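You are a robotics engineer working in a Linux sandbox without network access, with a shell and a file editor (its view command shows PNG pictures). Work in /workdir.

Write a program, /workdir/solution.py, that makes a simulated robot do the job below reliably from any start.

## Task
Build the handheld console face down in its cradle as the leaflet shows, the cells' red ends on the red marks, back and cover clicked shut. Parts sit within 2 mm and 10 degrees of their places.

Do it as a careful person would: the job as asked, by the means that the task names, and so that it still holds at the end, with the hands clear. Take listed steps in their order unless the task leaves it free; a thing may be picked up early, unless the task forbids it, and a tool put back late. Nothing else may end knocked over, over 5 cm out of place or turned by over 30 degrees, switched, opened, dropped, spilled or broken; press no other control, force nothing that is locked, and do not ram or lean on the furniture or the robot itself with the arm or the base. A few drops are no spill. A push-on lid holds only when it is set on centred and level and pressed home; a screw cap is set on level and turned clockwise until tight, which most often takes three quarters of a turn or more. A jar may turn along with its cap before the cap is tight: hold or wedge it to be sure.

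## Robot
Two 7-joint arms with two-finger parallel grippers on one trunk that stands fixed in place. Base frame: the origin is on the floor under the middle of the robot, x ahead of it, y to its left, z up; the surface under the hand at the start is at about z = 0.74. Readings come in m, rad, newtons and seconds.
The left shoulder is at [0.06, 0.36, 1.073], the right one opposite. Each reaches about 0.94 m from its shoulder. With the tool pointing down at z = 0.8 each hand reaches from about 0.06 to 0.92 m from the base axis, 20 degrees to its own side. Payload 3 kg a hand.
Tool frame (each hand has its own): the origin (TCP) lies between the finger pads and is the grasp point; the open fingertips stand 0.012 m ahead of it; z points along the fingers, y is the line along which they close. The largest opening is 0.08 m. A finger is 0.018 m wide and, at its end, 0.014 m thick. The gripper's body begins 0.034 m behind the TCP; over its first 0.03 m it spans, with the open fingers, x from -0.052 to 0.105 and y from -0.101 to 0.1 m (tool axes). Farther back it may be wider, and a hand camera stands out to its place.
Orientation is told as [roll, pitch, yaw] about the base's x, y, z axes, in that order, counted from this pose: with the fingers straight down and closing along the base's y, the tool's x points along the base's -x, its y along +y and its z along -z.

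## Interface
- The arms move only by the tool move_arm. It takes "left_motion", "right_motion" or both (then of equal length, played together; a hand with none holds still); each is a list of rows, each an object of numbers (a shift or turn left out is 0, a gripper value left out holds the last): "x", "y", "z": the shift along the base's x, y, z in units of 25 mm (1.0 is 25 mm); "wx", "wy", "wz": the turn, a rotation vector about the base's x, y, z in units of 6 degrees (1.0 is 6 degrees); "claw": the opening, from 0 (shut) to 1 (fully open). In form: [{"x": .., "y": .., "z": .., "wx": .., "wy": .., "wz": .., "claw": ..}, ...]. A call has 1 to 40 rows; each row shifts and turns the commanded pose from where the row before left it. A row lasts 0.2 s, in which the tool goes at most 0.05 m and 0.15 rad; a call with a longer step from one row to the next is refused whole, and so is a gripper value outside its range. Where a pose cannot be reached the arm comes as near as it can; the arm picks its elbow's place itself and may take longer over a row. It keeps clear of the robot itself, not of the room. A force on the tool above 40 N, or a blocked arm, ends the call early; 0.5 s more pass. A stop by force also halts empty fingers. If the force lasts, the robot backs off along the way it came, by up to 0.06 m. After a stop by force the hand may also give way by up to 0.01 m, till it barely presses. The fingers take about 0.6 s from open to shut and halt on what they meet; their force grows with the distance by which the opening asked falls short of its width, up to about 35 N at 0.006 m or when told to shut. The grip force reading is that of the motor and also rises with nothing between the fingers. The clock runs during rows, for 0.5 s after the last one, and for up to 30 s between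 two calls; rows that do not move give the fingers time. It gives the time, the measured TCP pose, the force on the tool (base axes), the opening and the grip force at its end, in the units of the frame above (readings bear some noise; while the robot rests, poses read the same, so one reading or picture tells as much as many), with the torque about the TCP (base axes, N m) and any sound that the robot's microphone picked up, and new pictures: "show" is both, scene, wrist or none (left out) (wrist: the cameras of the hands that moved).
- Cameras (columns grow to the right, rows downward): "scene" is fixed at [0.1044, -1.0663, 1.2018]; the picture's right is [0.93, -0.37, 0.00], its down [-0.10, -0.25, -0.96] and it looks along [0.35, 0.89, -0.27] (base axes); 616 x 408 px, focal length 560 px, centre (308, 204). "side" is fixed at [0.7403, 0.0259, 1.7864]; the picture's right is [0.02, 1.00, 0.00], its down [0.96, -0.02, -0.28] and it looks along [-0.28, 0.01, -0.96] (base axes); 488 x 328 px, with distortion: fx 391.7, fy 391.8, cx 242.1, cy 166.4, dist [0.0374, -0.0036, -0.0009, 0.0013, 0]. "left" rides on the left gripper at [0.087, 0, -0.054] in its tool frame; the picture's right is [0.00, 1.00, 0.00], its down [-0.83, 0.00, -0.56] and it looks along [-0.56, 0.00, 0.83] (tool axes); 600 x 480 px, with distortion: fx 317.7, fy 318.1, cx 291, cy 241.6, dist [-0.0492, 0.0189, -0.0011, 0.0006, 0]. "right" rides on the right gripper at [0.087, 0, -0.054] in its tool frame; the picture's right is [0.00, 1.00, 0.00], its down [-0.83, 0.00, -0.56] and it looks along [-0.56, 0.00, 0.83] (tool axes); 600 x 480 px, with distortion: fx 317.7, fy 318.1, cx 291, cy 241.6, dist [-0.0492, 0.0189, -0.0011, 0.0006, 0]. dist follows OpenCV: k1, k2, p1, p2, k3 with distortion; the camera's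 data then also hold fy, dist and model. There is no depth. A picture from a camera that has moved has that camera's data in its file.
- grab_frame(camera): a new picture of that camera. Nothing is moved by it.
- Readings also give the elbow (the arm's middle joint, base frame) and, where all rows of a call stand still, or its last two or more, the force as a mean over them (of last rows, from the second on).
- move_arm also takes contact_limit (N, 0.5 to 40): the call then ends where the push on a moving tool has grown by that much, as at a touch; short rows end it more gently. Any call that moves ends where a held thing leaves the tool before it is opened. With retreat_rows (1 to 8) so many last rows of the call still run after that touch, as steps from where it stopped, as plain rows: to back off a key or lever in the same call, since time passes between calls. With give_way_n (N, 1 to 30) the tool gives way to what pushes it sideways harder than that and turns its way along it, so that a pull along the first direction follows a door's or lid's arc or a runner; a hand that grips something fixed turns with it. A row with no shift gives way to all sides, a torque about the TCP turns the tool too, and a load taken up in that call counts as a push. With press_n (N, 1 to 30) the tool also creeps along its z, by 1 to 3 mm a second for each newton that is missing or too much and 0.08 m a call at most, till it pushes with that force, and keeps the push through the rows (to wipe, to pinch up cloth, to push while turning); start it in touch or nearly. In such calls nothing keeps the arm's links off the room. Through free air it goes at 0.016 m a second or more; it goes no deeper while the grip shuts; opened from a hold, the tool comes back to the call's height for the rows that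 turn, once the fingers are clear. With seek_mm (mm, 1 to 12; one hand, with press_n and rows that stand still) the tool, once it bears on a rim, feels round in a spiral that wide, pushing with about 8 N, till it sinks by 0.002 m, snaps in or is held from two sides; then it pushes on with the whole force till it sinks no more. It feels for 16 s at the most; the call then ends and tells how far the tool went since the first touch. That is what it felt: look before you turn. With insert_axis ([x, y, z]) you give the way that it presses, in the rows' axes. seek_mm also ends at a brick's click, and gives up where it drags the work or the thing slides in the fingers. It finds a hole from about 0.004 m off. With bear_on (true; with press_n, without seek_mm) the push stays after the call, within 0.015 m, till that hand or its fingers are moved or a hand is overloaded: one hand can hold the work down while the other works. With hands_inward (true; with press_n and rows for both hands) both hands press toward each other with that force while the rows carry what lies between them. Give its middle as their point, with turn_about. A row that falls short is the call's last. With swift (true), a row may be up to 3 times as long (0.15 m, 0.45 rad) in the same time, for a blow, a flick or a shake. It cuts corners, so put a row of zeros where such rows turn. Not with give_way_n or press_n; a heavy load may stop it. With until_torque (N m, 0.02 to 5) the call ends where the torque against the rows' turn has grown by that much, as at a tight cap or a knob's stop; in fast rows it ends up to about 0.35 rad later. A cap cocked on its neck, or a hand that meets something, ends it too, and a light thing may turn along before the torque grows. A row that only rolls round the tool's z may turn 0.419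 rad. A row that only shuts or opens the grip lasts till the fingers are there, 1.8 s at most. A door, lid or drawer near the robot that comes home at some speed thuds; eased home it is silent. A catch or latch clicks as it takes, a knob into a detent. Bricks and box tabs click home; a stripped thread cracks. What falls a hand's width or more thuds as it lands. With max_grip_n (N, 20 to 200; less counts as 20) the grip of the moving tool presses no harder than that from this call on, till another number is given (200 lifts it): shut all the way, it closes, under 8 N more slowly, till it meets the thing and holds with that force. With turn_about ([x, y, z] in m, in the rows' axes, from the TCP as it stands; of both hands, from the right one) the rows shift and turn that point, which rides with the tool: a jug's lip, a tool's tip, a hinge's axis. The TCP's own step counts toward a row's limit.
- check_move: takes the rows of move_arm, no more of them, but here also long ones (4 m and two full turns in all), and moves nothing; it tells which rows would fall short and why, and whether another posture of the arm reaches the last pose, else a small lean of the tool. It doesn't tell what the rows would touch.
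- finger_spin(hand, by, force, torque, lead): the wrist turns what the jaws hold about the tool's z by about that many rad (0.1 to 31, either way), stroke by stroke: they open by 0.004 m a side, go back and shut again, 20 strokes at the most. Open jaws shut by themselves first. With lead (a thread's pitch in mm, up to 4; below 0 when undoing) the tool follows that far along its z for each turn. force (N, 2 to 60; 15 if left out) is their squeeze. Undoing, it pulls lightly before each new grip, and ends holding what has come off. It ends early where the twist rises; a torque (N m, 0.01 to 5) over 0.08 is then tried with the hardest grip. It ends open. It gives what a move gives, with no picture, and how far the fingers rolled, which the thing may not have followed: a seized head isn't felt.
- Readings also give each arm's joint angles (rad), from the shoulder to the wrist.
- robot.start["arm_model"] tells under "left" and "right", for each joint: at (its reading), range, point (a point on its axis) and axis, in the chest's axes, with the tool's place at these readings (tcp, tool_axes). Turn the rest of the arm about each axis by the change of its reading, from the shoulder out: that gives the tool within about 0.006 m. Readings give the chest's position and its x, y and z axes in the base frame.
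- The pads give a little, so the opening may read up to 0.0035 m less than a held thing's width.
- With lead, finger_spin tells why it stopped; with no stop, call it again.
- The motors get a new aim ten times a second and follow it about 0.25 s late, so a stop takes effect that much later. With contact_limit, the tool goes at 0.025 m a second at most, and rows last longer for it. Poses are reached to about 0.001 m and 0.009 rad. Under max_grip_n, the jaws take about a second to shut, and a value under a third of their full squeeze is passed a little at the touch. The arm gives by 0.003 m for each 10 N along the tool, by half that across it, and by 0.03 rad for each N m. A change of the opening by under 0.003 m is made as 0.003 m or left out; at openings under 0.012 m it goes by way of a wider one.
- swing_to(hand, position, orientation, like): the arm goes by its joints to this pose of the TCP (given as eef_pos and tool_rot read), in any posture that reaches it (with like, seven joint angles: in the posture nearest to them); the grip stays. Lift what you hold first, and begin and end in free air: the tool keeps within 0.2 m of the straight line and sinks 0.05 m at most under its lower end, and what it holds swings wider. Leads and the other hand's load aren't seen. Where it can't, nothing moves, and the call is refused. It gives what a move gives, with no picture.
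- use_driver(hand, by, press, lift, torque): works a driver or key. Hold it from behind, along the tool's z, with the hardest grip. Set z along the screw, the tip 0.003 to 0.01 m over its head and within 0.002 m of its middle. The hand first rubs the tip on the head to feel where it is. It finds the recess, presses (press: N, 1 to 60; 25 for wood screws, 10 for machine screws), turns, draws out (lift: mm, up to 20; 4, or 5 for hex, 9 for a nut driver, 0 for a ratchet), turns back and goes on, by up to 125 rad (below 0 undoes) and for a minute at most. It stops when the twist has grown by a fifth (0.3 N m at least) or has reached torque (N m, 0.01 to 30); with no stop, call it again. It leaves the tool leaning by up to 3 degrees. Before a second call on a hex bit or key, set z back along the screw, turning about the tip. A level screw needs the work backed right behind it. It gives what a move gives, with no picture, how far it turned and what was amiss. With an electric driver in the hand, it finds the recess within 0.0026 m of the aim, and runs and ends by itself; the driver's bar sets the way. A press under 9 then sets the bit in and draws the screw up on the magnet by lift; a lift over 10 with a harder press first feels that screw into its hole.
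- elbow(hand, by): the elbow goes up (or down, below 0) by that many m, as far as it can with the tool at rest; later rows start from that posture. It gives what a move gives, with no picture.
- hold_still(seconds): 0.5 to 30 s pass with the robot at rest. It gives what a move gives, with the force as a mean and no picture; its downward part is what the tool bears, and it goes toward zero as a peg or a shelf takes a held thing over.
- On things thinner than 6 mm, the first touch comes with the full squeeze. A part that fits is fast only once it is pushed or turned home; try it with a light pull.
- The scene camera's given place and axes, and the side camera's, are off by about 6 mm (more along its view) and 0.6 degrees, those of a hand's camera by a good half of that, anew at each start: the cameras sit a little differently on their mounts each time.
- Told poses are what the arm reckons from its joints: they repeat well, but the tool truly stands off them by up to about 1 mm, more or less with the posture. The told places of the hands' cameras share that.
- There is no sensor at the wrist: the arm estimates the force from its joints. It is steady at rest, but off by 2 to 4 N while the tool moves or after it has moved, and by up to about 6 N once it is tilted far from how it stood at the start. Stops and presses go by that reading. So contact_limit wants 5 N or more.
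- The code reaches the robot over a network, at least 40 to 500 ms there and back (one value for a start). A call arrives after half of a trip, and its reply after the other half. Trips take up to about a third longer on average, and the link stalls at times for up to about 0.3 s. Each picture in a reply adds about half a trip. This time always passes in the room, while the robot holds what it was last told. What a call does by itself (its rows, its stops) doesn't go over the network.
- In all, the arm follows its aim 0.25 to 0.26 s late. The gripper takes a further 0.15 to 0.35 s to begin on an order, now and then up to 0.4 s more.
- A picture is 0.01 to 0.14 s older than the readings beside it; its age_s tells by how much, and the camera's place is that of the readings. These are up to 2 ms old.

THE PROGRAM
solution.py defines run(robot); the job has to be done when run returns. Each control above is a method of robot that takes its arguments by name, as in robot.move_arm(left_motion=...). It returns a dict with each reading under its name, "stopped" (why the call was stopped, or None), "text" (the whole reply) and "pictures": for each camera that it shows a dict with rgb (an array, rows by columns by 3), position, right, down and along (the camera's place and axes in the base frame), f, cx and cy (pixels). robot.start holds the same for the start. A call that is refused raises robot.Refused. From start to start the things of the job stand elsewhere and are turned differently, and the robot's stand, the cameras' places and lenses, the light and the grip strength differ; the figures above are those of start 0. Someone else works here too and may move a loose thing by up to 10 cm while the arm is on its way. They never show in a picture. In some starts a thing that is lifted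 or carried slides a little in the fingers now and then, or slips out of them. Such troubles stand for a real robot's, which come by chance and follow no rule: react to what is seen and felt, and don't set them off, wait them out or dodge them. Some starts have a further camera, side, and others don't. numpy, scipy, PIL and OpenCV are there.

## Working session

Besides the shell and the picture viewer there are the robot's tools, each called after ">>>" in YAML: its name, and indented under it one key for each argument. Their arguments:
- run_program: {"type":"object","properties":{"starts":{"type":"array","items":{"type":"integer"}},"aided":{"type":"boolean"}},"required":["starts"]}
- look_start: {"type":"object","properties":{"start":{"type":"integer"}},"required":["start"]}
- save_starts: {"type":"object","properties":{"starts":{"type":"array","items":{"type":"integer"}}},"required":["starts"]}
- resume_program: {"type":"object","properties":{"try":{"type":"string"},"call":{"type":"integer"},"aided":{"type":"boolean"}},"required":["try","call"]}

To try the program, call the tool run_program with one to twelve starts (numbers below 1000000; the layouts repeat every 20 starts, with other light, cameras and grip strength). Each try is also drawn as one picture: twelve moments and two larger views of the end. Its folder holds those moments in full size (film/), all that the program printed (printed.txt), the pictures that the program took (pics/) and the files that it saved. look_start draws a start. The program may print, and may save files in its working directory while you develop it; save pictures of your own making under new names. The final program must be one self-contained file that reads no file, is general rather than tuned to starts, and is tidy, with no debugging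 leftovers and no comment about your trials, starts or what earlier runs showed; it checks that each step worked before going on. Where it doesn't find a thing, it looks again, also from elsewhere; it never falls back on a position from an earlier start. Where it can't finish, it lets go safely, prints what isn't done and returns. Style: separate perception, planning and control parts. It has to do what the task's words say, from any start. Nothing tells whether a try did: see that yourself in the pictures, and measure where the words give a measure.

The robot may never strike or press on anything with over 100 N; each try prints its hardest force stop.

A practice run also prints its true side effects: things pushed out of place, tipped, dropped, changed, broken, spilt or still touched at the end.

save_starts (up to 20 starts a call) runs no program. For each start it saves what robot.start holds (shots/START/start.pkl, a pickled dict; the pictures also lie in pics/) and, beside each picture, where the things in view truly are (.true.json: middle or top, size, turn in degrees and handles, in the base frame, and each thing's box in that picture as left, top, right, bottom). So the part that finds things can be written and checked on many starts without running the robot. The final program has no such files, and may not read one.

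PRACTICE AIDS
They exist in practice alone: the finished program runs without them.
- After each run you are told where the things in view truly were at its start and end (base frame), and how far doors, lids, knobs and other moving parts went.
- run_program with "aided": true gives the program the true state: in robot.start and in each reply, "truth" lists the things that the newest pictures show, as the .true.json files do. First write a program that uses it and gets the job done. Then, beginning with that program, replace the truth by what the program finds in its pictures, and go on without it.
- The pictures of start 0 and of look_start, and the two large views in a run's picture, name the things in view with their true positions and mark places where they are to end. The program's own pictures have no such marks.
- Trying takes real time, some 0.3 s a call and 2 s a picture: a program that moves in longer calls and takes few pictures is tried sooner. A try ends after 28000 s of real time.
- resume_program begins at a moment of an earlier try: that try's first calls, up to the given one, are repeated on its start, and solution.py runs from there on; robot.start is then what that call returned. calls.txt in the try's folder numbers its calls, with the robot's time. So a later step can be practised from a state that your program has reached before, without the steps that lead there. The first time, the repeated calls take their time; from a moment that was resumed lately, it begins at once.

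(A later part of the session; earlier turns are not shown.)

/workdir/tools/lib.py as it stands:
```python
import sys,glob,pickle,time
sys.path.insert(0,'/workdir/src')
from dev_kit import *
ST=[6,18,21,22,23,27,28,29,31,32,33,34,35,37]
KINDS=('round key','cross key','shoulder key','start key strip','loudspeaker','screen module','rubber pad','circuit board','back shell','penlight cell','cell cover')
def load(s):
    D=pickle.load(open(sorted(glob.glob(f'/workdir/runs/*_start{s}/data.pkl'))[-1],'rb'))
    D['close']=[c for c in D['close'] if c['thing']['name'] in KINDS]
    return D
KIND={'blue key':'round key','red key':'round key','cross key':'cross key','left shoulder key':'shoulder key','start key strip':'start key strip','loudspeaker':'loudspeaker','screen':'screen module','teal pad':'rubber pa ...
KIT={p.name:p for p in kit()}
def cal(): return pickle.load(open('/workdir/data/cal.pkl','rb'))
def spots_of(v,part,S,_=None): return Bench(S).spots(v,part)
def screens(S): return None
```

```bash
cd /workdir; cat > tools/lq.sh <<'E'
#!/bin/bash
# lq.sh RUN: only the log lines with something unusual
Q=1 python3 /workdir/tools/lg.py $1 | sed 's/ >> stopped in row [0-9]* (\(left\|right\) hand): contact/ c/g; s/ >> heard: snap/ snap/g; s/ | stopped in row [0-9]* (\(left\|right\) hand): contact//g; s/ >> stopped in row [0-9]* (\(left\|right\) hand): the held thing left the tool/ LEFT_TOOL/g; s/ \[peak MB [0-9]*\]//' | grep -vE "^[0-9.]+ [A-Z ]+:( seen\([^)]*\)| rest[LR] [0-9>]+ d[0-9.]+| SEAT[LR] [0-9>]+ d[0-9.]+| CHECK\([^)]*\)| SHELL\[[^]]*\]| REF\[[^]]*\]| c| snap| ok| settle13\([^)]*\)){1,9}$" | cut -c1-${2:-900}
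E
chmod +x tools/lq.sh; tools/lq.sh 043 | grep -v "COVER\|NEAR CELL\|PURPLE PA: SEATR 0>0 d6.8 LIFT"; awk '/ SCREEN/,/TEAL PAD/' runs/043_start96/log.txt | cut -c1-200; cd tools; python3 kv.py 043_start96 seen,check screen
```

```text
== 043_start76
609.8 LOUDSPEAK: restR 0>0 d0.0 LEFT_TOOL [SETBACK the part did not get where it should] SEATL 0>0 d5.7 ok
828.6 TEAL PAD: restR 0>0 d0.6 SEATL 0>0 d6.0 REF[3.04, -3.39, 0.0, -0.0, 0.0, 0.37, 0.02] [SETBACK the part is not where it was] SEATL 0>0 d6.0 ok
1061.2 PURPLE PA: SEATR 0>0 d6.8 LEFT_TOOL ok
1140.2 CIRCUIT B: SEATL 0>0 d0.0 LEFT_TOOL [SETBACK the part did not get where it should] seen(-24,145,9 t7 s0.56 w3.5) SEATL 7>0 d0.0 ok
== 043_start78
246.4 CROSS KEY: seen(-187,-282,-11 t64 s0.55 w2.0) restL 46>18 d0.0 SEATL 0>0 d9.0 REF[3.09, -3.21, 0.0, 0.0, 0.0, 0.01, 0.0] [SETBACK the part is not where it was] SEATL 0>0 d9.0 LEFT_TOOL [SETBACK the part did not get where it should] CHECK(-0.3,0.4,0.5|3,1,-0|0.05) seen(-3,-59,16 t180 s0.45 w2.5) rescL 12>12 d0.0 tight seen(-110,-60,4 t180 s0.49 w4.5) restR 30>54 d0.0 LIFT[-0.01, -0.03, -0.29, 0.47, -0.37, -0.15, 0.2] SEATR 0>0 d9.0 ok
664.5 RIGHT SHO: restR 0>0 d0.0 SEATR 0>0 d0.0 HOVER[3.85, -0.17, 5.06, 0.61, -0.35, 0.51, 0.33] [SETBACK the part has slid in the fingers] SEATR 0>0 d0.0 ok
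== 043_start84
346.1 RIGHT SHO: SEATR 0>0 d0.0 HOVER[3.88, -0.19, 5.36, -0.23, 0.91, 0.21, 0.25] [SETBACK the part has slid in the fingers] SEATR 0>0 d0.0 HOVER[3.85, -0.11, 5.2, 0.91, -0.3, -0.47, 0.28] [SETBACK the part has slid in the fingers] SEATR 0>0 d0.0 ok
== 043_start85
783.0 SCREEN: SEATR 0>0 d3.1 LEFT_TOOL [SETBACK the part did not get where it should] seen(58,-151,-1 t8 s0.62 w3.6) restR 2>6 d0.0 SEATR 0>0 d3.1 ok
== 043_start86
349.0 RIGHT SHO: seen(-110,-381,-10 t180 s0.56 w3.8) restR 48>30 d0.9 seen(-114,-286,-2 t90 s0.50 w3.2) restR 30>42 d0.7 SEATR 0>0 d0.0 HOVER[3.93, 0.08, 5.51, -1.04, 0.59, -0.08, 0.36] [SETBACK the part has slid in the fingers] SEATR 0>0 d0.0 ok
== 043_start87
358.7 LEFT SHOU: seen(-85,-116,-7 t0 s0.37 w1.4) SEATL 0>0 d4.0 HOVER[4.12, 0.11, 5.43, -0.49, 0.68, -0.52, 0.37] [SETBACK the part has slid in the fingers] SEATL 0>0 d4.0 ok
498.5 RIGHT SHO: restR 0>0 d0.0 seen(-108,-100,-6 t0 s0.33 w1.2) seen(80,18,-11 t80 s0.14 w-1.6) seen(-140,180,10 t90 s0.35 w-0.2) seen(-138,89,15 t138 s0.32 w-0.6) [nothing at [-144.12  152.      1.  ]] [nothing at [78.35 15.54  1.  ]] SEATR 0>0 d0.0 ok
757.5 START KEY: seen(-140,-370,-16 t90 s0.27 w0.5) seen(88,22,-2 t122 s0.13 w-2.1) [nothing at [-138.55 -472.99  -13.  ]] seen(80,18,-8 t60 s0.06 w-2.4) seen(-140,-369,-17 t76 s0.34 w0.6) [nothing at [-176.58 -478.84  -13.  ]] [nothing at [ -38.71 -518.52  -13.  ]] [nothing at [77.9  23.09  1.  ]] seen(90,21,-4 t127 s0.09 w-2.5) seen(-140,-369,-17 t77 s0.35 w0.7) restR 11>48 d0.0 SEATR 0>0 d9.5 ok
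== 043_start88
269.5 RED KEY: SEATL 0>0 d9.0 CHECK(1.1,-0.4,2.1|-3,-11,-0|0.21) seen(10,63,2 t23 s0.65 w2.0) [drawing [-2.39  0.97 -0.  ] [-2.7 -0.2  4.1]] [drawn [-1.8  1.2  3.9]] ok
372.2 CROSS KEY: seen(-190,-114,-12 t51 s0.56 w2.1) restL 51>0 d0.0 SEATL 0>0 d9.0 HOVER[-0.43, 0.23, -0.09, -2.55, 0.41, 1.24, 0.33] HOVER[-0.54, 0.63, -0.46, -4.63, 0.4, 0.32, 0.28] [SETBACK the part has slid in the fingers] SEATL 0>0 d9.0 ok
589.2 RIGHT SHO: seen(-209,96,-10 t180 s0.55 w3.1) restL 24>48 d0.0 seen(-125,-20,-2 t90 s0.44 w2.4) restL 54>24 d0.0 seen(-130,-20,4 t180 s0.56 w3.4) restL 24>36 d0.0 LIFT[-0.0, 0.04, -2.4, 0.36, -0.13, -0.26, 0.52] seen(-127,-18,-2 t90 s0.43 w2.2) restL 36>30 d0.0 seen(-131,-17,4 t180 s0.53 w3.3) restL 54>36 d0.0 seen(-117,-7,-1 t90 s0.53 w3.2) restR 12>42 d0.0 SEATR 0>0 d0.0 HOVER[0.59, -0.07, 1.23, 0.53, 0.17, 0.19, 0.29] c [SETBACK the part has slid in the fingers] SEATR 0>0 d0.0 ok
981.5 START KEY: seen(-154,-369,-18 t77 s0.46 w1.8) rescR 15>15 d0.0 tight REF[-0.23, -0.18, 0.0, 0.0, 0.0, -0.63, 0.32] LIFT[0.0, -0.0, 4.3, 0.02, 0.03, -0.01, 0.0] seen(-116,-205,-5 t77 s0.38 w0.8) restR 29>36 d0.3 REF[3.2, 2.69, 0.02, -0.0, 0.0, 0.61, 0.33] SEATR 0>0 d9.5 ok
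1211.4 SCREEN: SEATR 0>0 d3.1 HOVER[0.82, 0.0, 1.92, 0.15, 0.78, -0.26, 0.43] [SETBACK the part has slid in the fingers] SEATR 0>0 d3.1 ok
== 043_start89
377.4 RIGHT SHO: seen(-186,-337,-10 t54 s0.46 w0.8) restR 38>18 d0.0 [SHORT right [ 343.  -226.4  820.3] [12.88 18.05 45.27 -2.84  2.76 -6.7 ] 108 [0.031, 0.009, 0.394, 2.864, -2.857, 0.337, 0.305]] SEATR 0>0 d0.0 ok
987.3 FAR CELL: rescL 0>0 d0.0 tight [SETBACK the place is taken] rescL 0>0 d0.0 tight SEATL 0>0 d5.6 CHECK(0.1,0.1,7.0|2,-0,0|0.45) c snap ok
== 043_start90
320.6 LEFT SHOU: SEATR 0>0 d4.0 c [SETBACK the fingers met something on their way down] restR 0>0 d0.0 SEATR 0>0 d4.0 ok
827.6 TEAL PAD: SEATR 0>0 d6.0 LIFT[0.0, -0.06, 2.92, 0.2, 0.03, -0.22, 0.02] HOVER[9.73, 0.12, 12.77, 0.37, -0.49, 0.36, 0.13] [SETBACK the part has slid in the fingers] SEATR 0>0 d6.0 HOVER[0.56, 0.03, -0.4, -0.04, -0.25, -0.18, 0.46] ok
== 043_start91
143.5 BLUE KEY: [nothing at [-0.  0. 12.]] SEATL 5>5 d6.9 ok
548.3 START KEY: [nothing at [ 146.92 -215.99  -13.  ]] seen(-185,-284,-18 t73 s0.52 w1.9) restR 13>48 d0.0 SEATR 0>0 d9.5 ok
808.2 PURPLE PA: SEATR 0>0 d6.8 LEFT_TOOL ok
== 043_start96
260.4 CROSS KEY: SEATR 0>0 d9.0 CHECK(-0.2,1.0,7.2|5,2,1|0.41) c [drawing [ 0.01 -0.57 -0.  ] [-0.7 -0.3  4.2]] [drawn [-0.5 -0.4  4. ]] CHECK(-0.2,1.1,7.0|5,1,0|0.40) c [drawing [ 0.13 -0.68 -0.  ] [ 0.8 -2.4  3.9]] [drawn [ 0.7 -2.5  3.9]] CHECK(0.8,0.7,7.3|3,-2,-1|0.43) restR 10>6 d0.0 SEATR 0>0 d9.0 ok
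580.5 START KEY: SEATR 0>0 d9.5 LEFT_TOOL [SETBACK the hand was stopped] ok
726.0 SCREEN: SEATR 0>0 d3.1 LEFT_TOOL [SETBACK the part did not get where it should] CHECK(-0.5,0.7,-0.2|1,-0,0|0.21) seen(16,-36,13 t14 s0.55 w3.2) SEATL 14>0 d3.1 ok
1308.8 FAR CELL: SEATL 0>0 d5.6 CHECK(-0.2,-0.1,7.1|-0,4,-0|0.44) [SHORT left [748.54  41.38 816.1 ] [ 2.22  0.2   5.56  0.   -0.23 -0.13] 70 [0.539, 0.998, -0.157, 1.196, 0.161, 0.956, 0.368]] snap [SHORT left [746.74  41.28 833.1 ] [-1.8  -0.1  -5.5   0.11  0.34  0.  ] 70 [0.541, 0.965, -0.159, 1.208, 0.155, 0.984, 0.37]] ok
== 043_start98
 726.0 SCREEN
 742.0   seen left [  68.3 -189.9    0.9] tilt 0 doubt 0.12 sup 0.63 worth 3.96 n3 TRUE [-0.4 -0.5  0.4] tilt 0
 748.9   plan SEAT right w 62 open 71 lean 0>0 yaw 0>0 drop 3.1 tcp [-4.5  0.  15.1]  
 755.0    shell [ 0.37 -0.1   0.07  0.02 -0.06  0.11] 0.50
 760.0    refined [ 0.31  0.15  0.02  0.   -0.01 -0.55] 0.57
 762.8    settle 0 [ 0.22 -0.34  0.28] [-0.   -0.11  0.26]
 765.0    gripped 61.0 of 62.0 20.0
 766.6    lifted [ 0.05  0.05 -0.9  -0.2  -0.04  0.03] 0.60 61.0
 769.4      >> stopped in row 9 (right hand): the held thing left the tool; the commanded pose is now the measured one
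 769.4   SETBACK the part did not get where it should
 782.5    shell [ 0.02 -0.11  0.11 -0.01  0.03  0.09] 0.45
 782.5   CHECK [-0.48  0.67 -0.21] [ 0.8 -0.4  0. ] 0.21 col 0.93 TRUE [  6.7 -36.2   9.7] tilt 14
 803.6   seen right [ 15.7 -36.4  13.4] tilt 14 doubt 0.96 sup 0.55 worth 3.22 n4 TRUE [-0.4  0.2 -0.3] tilt 14
 832.4   plan SEAT left w 62 open 71 lean 14>0 yaw -179>-0 drop 3.1 tcp [-4.5  0.  15.1]  
 838.2    shell [-0.19 -0.27 -0.18 -0.03 -0.01  0.52] 0.51
 847.2    refined [-0.15 -0.03  0.04 -0.   -0.    0.38] 0.53
 850.7    settle 0 [0.05 0.46 0.13] [-0.01  0.02  0.15]
 852.9    gripped 61.0 of 62.0 20.2
 854.5    lifted [ 0.01  0.06 -0.27  0.12 -0.09 -0.19] 0.48 61.0
 864.2    hover [ 0.07  0.02 -0.05  0.06  0.07 -0.02] 0.56 61.0
 869.2    settle 4 [-0.2   0.13  0.38] [-0.31  0.32 -0.  ]
 870.0    hover [ 0.11 -0.03 -0.09 -0.    0.09 -0.15] 0.52 61.0
 870.0    down [-0.12  0.31  3.52 -0.31  0.32 -0.  ] [-0.5 -0.2 -1.4] entry 3.3 drop 3.3
 882.1    shell [-0.41 -0.48 -0.19  0.03  0.28  0.44] 0.49
 882.1   CHECK [-0.23 -0.08  0.39] [-0.  -0.1 -0. ] 0.56 col 1.00 TRUE [0.1 0.2 0.1] tilt 0
 882.1 TEAL PAD
13
```

View /workdir/view/kv.png

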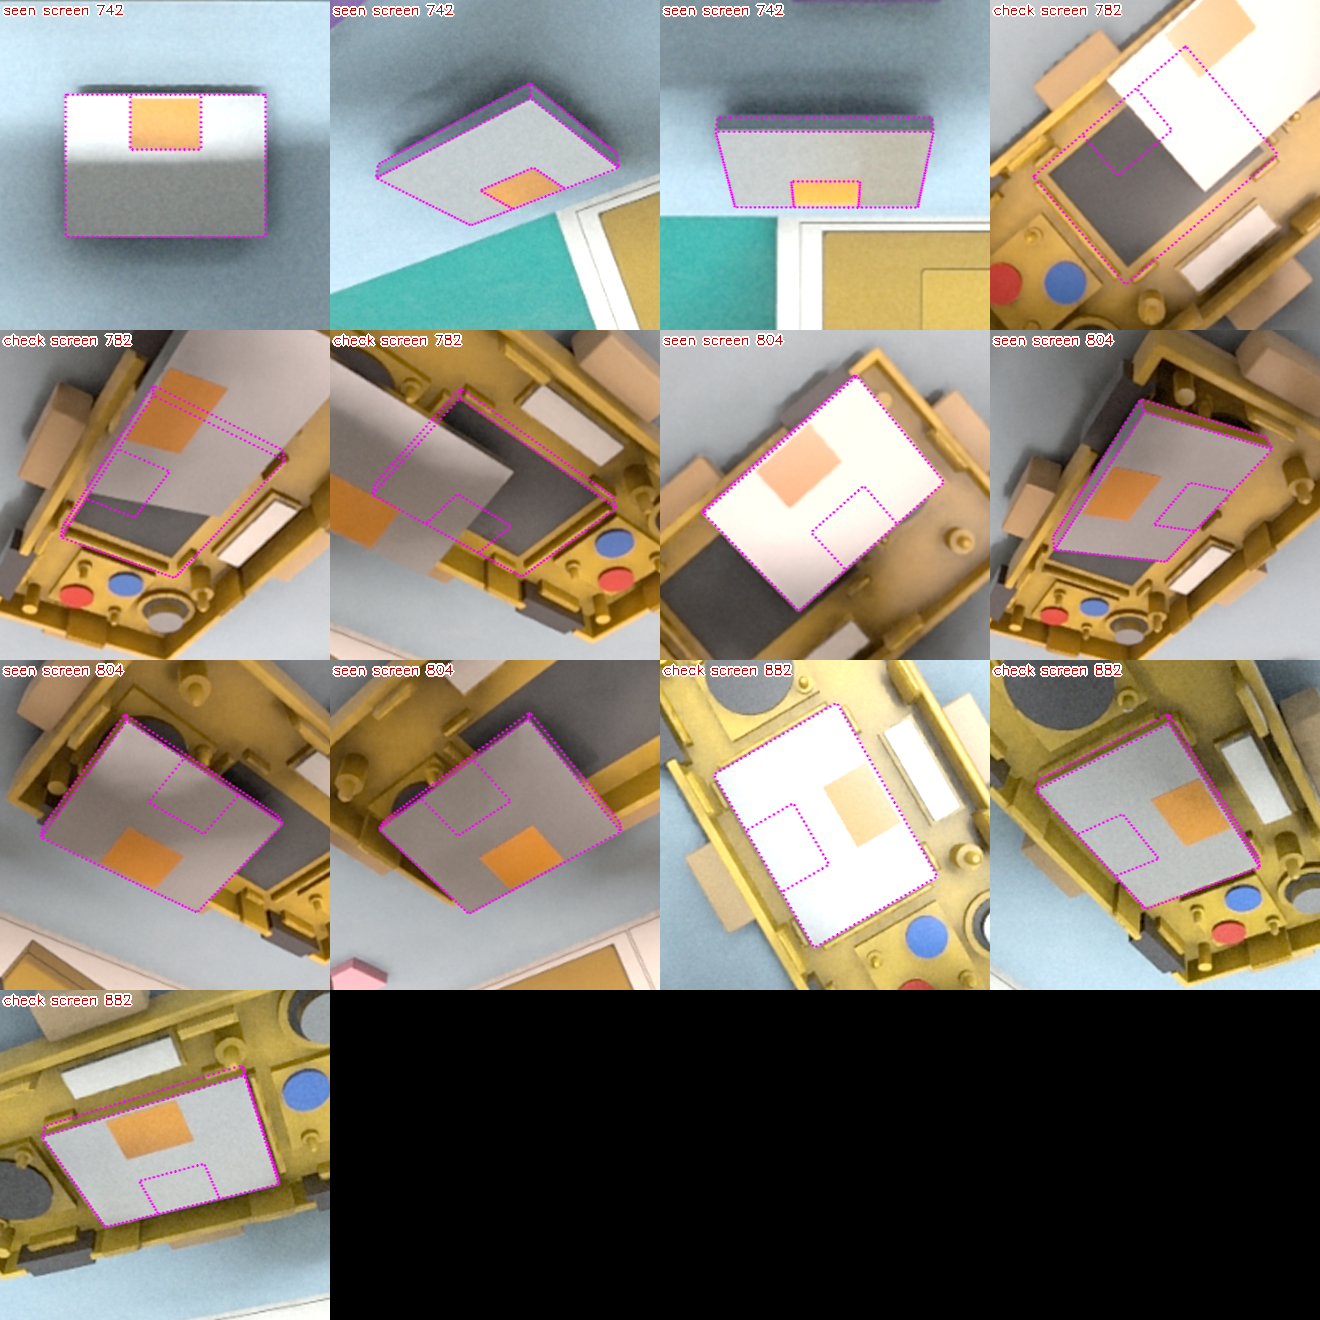

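```bash
cd /workdir; wc -l src/*; cat src/b_models.py
```

```text
   215 src/a_geom.py
   182 src/b_models.py
    27 src/c_hand.py
   228 src/d_vision.py
    51 src/dev_kit.py
   134 src/dev_view.py
   445 src/e_find.py
   390 src/f_plan.py
   221 src/g_control.py
   185 src/h_scout.py
   271 src/i_job.py
  2349 total
from a_geom import *

# ======================================================================
# The kit and its bench. Each part is drawn as it lies in the finished console,
# with its origin in the middle of its underside; x points to the shoulder keys.
# Seats and fixtures are told from the middle of the front shell's underside.
# ======================================================================

SIDES = (-1, 1)
TABLE, BOARD = -20.0, -6.0
PROJECT_BOARD = box((-185, 125), 360, (TABLE, BOARD))
LEAFLET = box((0, 200), 210, (0, 330)).moved(frame((124, 0, TABLE)) @ turn(EY, 30.3))
BEYOND_TABLE = box((-3000, -248), 3000, (TABLE, TABLE + 1))
CRADLE = ([box((40.5 * s, 51.3 * s), 14, (BOARD, 8.6)) for s in SIDES]
          + [box(14, (80.8 * s, 91.3 * s), (BOARD, 8.6)) for s in SIDES])
FIXTURES = [box(1500, 1500, (TABLE - 20, TABLE)), PROJECT_BOARD, LEAFLET] + CRADLE


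def front_shell_solids():
    solids = [box(40, 80, (0, 2.5)), box((-12, 28), 29, (0, 2.5), 'print'),
              box((-40, -37.5), 80, (0, 13.5)), box((37.5, 40), 40.5, (0, 13.5)),
              box((-12, 20), (-70, -38), (0, 6)), box((-10.5, 19.5), (38, 70), (0, 6)), box((-33, -21), 17, (0, 6)),
              box((-7.9, 15.9), (-58.4, -49.6), (-1, 6), 'hole'), box((-0.4, 8.4), (-65.9, -42.1), (-1, 6), 'hole'),
              disc(-2, 46, 5.3, (-1, 6), 'hole'), disc(11, 62, 5.3, (-1, 6), 'hole'),
              disc(-24.5, 55, 11.5, (0, 6)), disc(-24.5, 55, 9.4, (2.5, 6), 'hole')]
    for s in SIDES:
        solids += [box(40, (77.5 * s, 80 * s), (0, 13.5)), box((37.5, 40), (67.5 * s, 80 * s), (0, 13.5)),
                   box((-29.9, -24.1), (3.1 * s, 12.9 * s), (-1, 6), 'hole'), disc(25.6, 70 * s, 2.55, (0, 13.5)),
                   box((-12, 28), (31.4 * s, 33.3 * s), (0, 6)), box((-16.4, -14.4), (20 * s, 30 * s), (0, 6)),
                   box((30.4, 32.5), (20 * s, 30 * s), (0, 6)), box((31.3, 33.5), (44 * s, 64 * s), (0, 8)),
                   box((34.3, 36.9), (20 * s, 34 * s), (0, 16.8)), box((-36.9, -34.3), (20 * s, 34 * s), (0, 16.8)),
                   box(8, (74.3 * s, 76.9 * s), (0, 16.8))]
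    for y in (30, -60):
        solids += [disc(-25, y, 4, (0, 13.5)), disc(-25, y, 2, (0, 20))]
    for x, y in ((-6.5, 64), (15.5, 44), (-8.5, -41.5), (16.5, -66.5)):
        solids += [disc(x, y, 2.7, (0, 8.2)), disc(x, y, 1.5, (0, 12.6))]
    return solids


FRONT_SHELL = Shape(front_shell_solids(), 1.5)
SHELL_OUTLINE = Shape(FRONT_SHELL.solids[:3] + [box(40, (77.5 * s, 80 * s), (0, 13.5)) for s in SIDES], 2)


def back_shell_solids():
    solids = rounded_block(40, 80, 12, 3.2) + [box((25.2, 34.8), 29.8, (0, 12), 'print'), box(1, 22, (0, 18.5))]
    for s in SIDES:
        solids += [box(18.8, (27.2 * s, 29 * s), (0, 22)), box((-4 * s, -14 * s), (12 * s, 24 * s), (0, 12), 'print')]
        solids += [box((17 * t, 18.8 * t), (10 * s, 29 * s), (0, 22)) for t in SIDES]
    return solids


LETTERING = box((-20, -4), (-70, -42), (26, 26.3))


def pad_solids(holes, domes):
    return ([box(16.5, 17, (0, 2))] + [disc(x, y, 1.9, (-1, 2), 'hole') for x, y in holes]
            + [disc(x, y, 3.3, (0, 4)) for x, y in domes] + [disc(x, y, 1.9, (0, 4), 'print') for x, y in domes])


class Hold:
    """Two opposite faces of a part that the fingers can pinch.

    The faces lie `width` apart round `middle`; `half` is their half length and half height. The angles are those of
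    the closing line from the part's y; without any, it runs along the part's z. The fingertips overlap the faces by
    `bites` (least, most); a thin flange that is bitten deeply catches in the pads' grooves. A soft sheet is only
    squeezed a little, and the fingertips may graze what it lies on.
    """

    def __init__(self, width, middle, half, angles, bites, slides=(0,), soft=False):
        self.width, self.half, self.slides = width, np.array(half), slides
        self.soft = soft
        self.closing, self.graze = (width - 2.5, 1.6) if soft else (0.0, 0.0)
        self.from_above = angles is not None
        self.angles = [angle + flip for angle in (angles if self.from_above else [0]) for flip in (0, 180)]
        self.base = frame(middle) @ turn(EX, 0 if self.from_above else 90)
        self.bite, self.extra = bites[0], bites[1] - bites[0]
        self.spots = [k * self.half * (self.half == max(half)) for k in (0, -0.55, 0.55, -1, 1)[:5 if max(half) > 8 else 1]]


class Part:
    """A part of the kit. `ways` are its turns that look and fit alike; `colours` tells the least share of each.

    One that clicks `lodges` so high over its seat till it is pushed. At its middle, where that is done, it is `crown` high.
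    """

    def __init__(self, name, colours, solids, seat, ways, holds, marks=(), lodges=0.0, crown=None):
        self.name, self.colours, self.seat, self.ways, self.holds, self.marks = name, colours, seat, ways, holds, marks
        self.lodges, self.soft = lodges, holds[0].soft
        self.shape = Shape(solids, 0.8 if max(s.half.max() for s in solids) < 20 else 1.5)
        low, high = self.shape.hull.min(0), self.shape.hull.max(0)
        self.size = np.r_[high[:2] - low[:2], high[2]]
        self.middle, self.crown = self.size[2] / 2 * EZ, crown or self.size[2]
        self.skin = np.r_[self.shape.skin, self.shape.hull[self.shape.hull[:, 2] < low[2] + 0.01] * (1, 1, 0)]
        self.steadiness = 1.0 if self.size[:2].min() > 3 * self.size[2] else 0.1

    @cached_property
    def nips(self):
        """Shallow holds on each solid of the part, for where the fingers cannot get at its proper ones."""
        nips = []
        for solid in self.shape.bodies:
            x, y, z = solid.half
            across = [(2 * x, (1, z), range(0, 180, 15))] if solid.is_round else [(2 * y, (x, z), [0]), (2 * x, (y, z), [90])]
            for width, half, angles in across + [(2 * z, np.array([x, y]) * (0.7 if solid.is_round else 1), None)]:
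                if width < 72:
                    nips.append(Hold(width, (0, 0, 0), half, angles, (1.4, 4), soft=self.soft and width > 10))
                    nips[-1].base = solid.pose @ nips[-1].base
        return nips

    def angle_between(self, a, b):
        """The least turn from one lie of the part to another."""
        likeness = np.einsum('ij,wij->w', a[:3, :3], b[:3, :3] @ self.ways[:, :3, :3]).max()
        return np.degrees(np.arccos(np.clip((likeness - 1) / 2, -1, 1)))

    def upright(self, pose):
        """The same lie of the part, told in the way that leans least."""
        return max((pose @ way for way in self.ways), key=lambda p: round(p[2, 2], 6))


def turns(count, axis=EZ, height=0.0):
    return np.array([frame(height * EZ) @ turn(axis, 360 * k / count) @ frame(-height * EZ) for k in range(count)])


ROUND = turns(24)
ALL_ANGLES = np.arange(0, 180, 7.5)


def kit():
    """The parts in the leaflet's order. The small ones are drawn without the chamfer at their foot."""
    key = [disc(0, 0, 6.55, (8.2, 10)), disc(0, 0, 4.4, (0.5, 8.2))]
    cross = [disc(0, 0, 14, (8, 10)), box(11.3, 3.85, (1.2, 8)), box(3.85, 11.3, (1.2, 8))]
    shoulder = [box((-4.5, -1.7), 15.35, (1, 10)), box((-1.7, 4.5), 13, (1, 10)),
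                box((-2.2, -1.2), 13, (-5, -1), 'print').moved(turn(EX, 180))]
    strip = [box(4.55, 16.05, (8.7, 10)), box(2.5, (3.45, 12.5), (1, 8.7)), box(2.5, (-12.5, -3.45), (1, 8.7))]
    speaker = [disc(0, 0, 9, (0.5, 3)), disc(0, 0, 6.9, (3, 8))]
    screen = [box(22.1, 31.1, (0.4, 5.5)), box((5.1, 22.1), 11, (0, 5.5), 'print')]
    teal = pad_solids([(-11, 10), (11, -10)], [(6.5, 8), (-6.5, -8)])
    purple = pad_solids([(-12.5, 12.5), (12.5, -12.5)], [(8, 0), (-8, 0), (0, 8), (0, -8)])
    circuit = [box(31, 72, (0, 1.6)), box((5.4, 18.9), 27.8, (0, 8.6)),
               disc(-25, 30, 2.4, (-1, 1.6), 'hole'), disc(-25, -60, 2.4, (-1, 1.6), 'hole')]
    cover = rounded_block(22, 32, 18, 2.5) + [box(19.5, 29.5, (-5, 0), 'print').moved(turn(EX, 180))]
    cell = [s.moved(frame((0, 0, 7)) @ turn(EX, -90))
            for s in (disc(0, 0, 6.8, (-25, 23.8)), disc(0, 0, 2.5, (23.8, 25)), disc(0, 0, 6.8, (-25, 11), 'print'))]

    dark, yellow, banded = dict(black=0.3, grey=0), dict(yellow=0.3, orange=0), dict(black=0.3, red=0.06, grey=0)
    red_end = [('red', (0, 17, 7))]
    by_flange = [Hold(13, (0, 0, 9), (1, 1), ALL_ANGLES, (2.4, 3.4)), Hold(10, (0, 0, 5), (3.5, 3.5), None, (3, 6)),
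                 Hold(8.8, (0, 0, 4.35), (1, 3.85), ALL_ANGLES, (2.6, 5))]
    by_sides = [Hold(9, (0, 0, 5), (13, 5), [90], (3, 6)), Hold(31, (-3, 0, 5), (1.5, 5), [0], (4, 8)),
                Hold(26, (1.4, 0, 5), (3.1, 5), [0], (3, 5)), Hold(10, (0, 0, 5), (4.5, 13), None, (3.5, 7))]
    by_edges = [Hold(33, (0, 0, 1), (17, 1), [90], (2.4, 3.2), (0, -4, 4, -8, 8), soft=True),
                Hold(34, (0, 0, 1), (16.5, 1), [0], (2.4, 3.2), (0, -4, 4, -8, 8), soft=True)]
    by_ends = [Hold(50, (0, 0, 7), (2.5, 2.5), [0], (4, 5.5))]
    return [
        Part('blue key', dict(blue=0.3), key, level(-2, 46, -2), ROUND, by_flange),
        Part('red key', dict(red=0.3), key, level(11, 62, -2), ROUND, by_flange),
        Part('cross key', dark, cross, level(4, -54, -2), turns(4),
             [Hold(28, (0, 0, 9), (1, 1), ALL_ANGLES, (2.4, 3.4)), Hold(10, (0, 0, 5), (7, 7), None, (6, 10)),
              Hold(22.6, (0, 0, 4.6), (3.85, 3.4), [0, 90], (3, 6))]),
        Part('left shoulder key', dark, shoulder, level(38.5, 54, 2.7), turns(1), by_sides),
        Part('right shoulder key', dark, shoulder, level(38.5, -54, 2.7), turns(1), by_sides),
        Part('start key strip', dict(white=0.3, grey=0), strip, level(-27, 0, -2.5), turns(2),
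             [Hold(9, (0, 0, 9.25), (16, 0.75), [90], (2.4, 3.4)),
              Hold(32, (0, 0, 9.25), (4.5, 0.75), [0], (2.4, 3.4), (0, -5, 5)),
              Hold(10, (0, 0, 5), (2.5, 12.5), None, (3, 5)), Hold(25, (0, 0, 4.85), (2.5, 3.85), [0], (3, 6))]),
        Part('loudspeaker', dict(black=0.1, grey=0, white=0), speaker, level(-24.5, 55, 3.3), ROUND,
             [Hold(13.8, (0, 0, 5.5), (1, 2.5), ALL_ANGLES, (2.4, 4.2)),
              Hold(18, (0, 0, 1.5), (1, 1.5), ALL_ANGLES, (2.2, 4)), Hold(8, (0, 0, 4), (5.5, 5.5), None, (4, 8))]),
        Part('screen', dict(orange=0.04, tan=0, grey=0, white=0), screen, level(8, 0, 3.3), turns(1),
             [Hold(62, (0, 0, 2.75), (22, 2.75), [0], (2.6, 4.5), (0, -4.5, 4.5)),
              Hold(44, (0, 0, 2.75), (31, 2.75), [90], (2.6, 4.5))]),
        Part('teal pad', dict(teal=0.3), teal, level(4.5, 54, 8.2), turns(2), by_edges),
        Part('purple pad', dict(purple=0.3), purple, level(4, -54, 8.2), turns(2), by_edges),
        Part('circuit board', dict(green=0.3), circuit, level(0, 0, 13.5), turns(1),
             [Hold(13.5, (12.15, 0, 5.1), (27.8, 3.5), [90], (4, 6)),
              Hold(55.6, (12.15, 0, 5.1), (6.75, 3.5), [0], (4, 6))]),
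        Part('back shell', yellow, back_shell_solids(), level(0, 0, 14.3), turns(1),
             [Hold(58, (0, 0, 17), (18, 5), [0], (6.5, 8.5))], lodges=1.2, crown=18.7),
        Part('near cell', banded, cell, level(-9, 0, 26.3), turns(72, EY, 7), by_ends, red_end, lodges=5.6),
        Part('far cell', banded, cell, level(9, 0, 26.3, 180), turns(72, EY, 7), by_ends, red_end, lodges=5.6),
        Part('cover', yellow, cover, level(0, 0, 26.1), turns(2),
             [Hold(44, (0, 0, 9), (32, 9), [90], (10, 13)), Hold(64, (0, 0, 9), (22, 9), [0], (10, 13))],
             lodges=1.2)]
```

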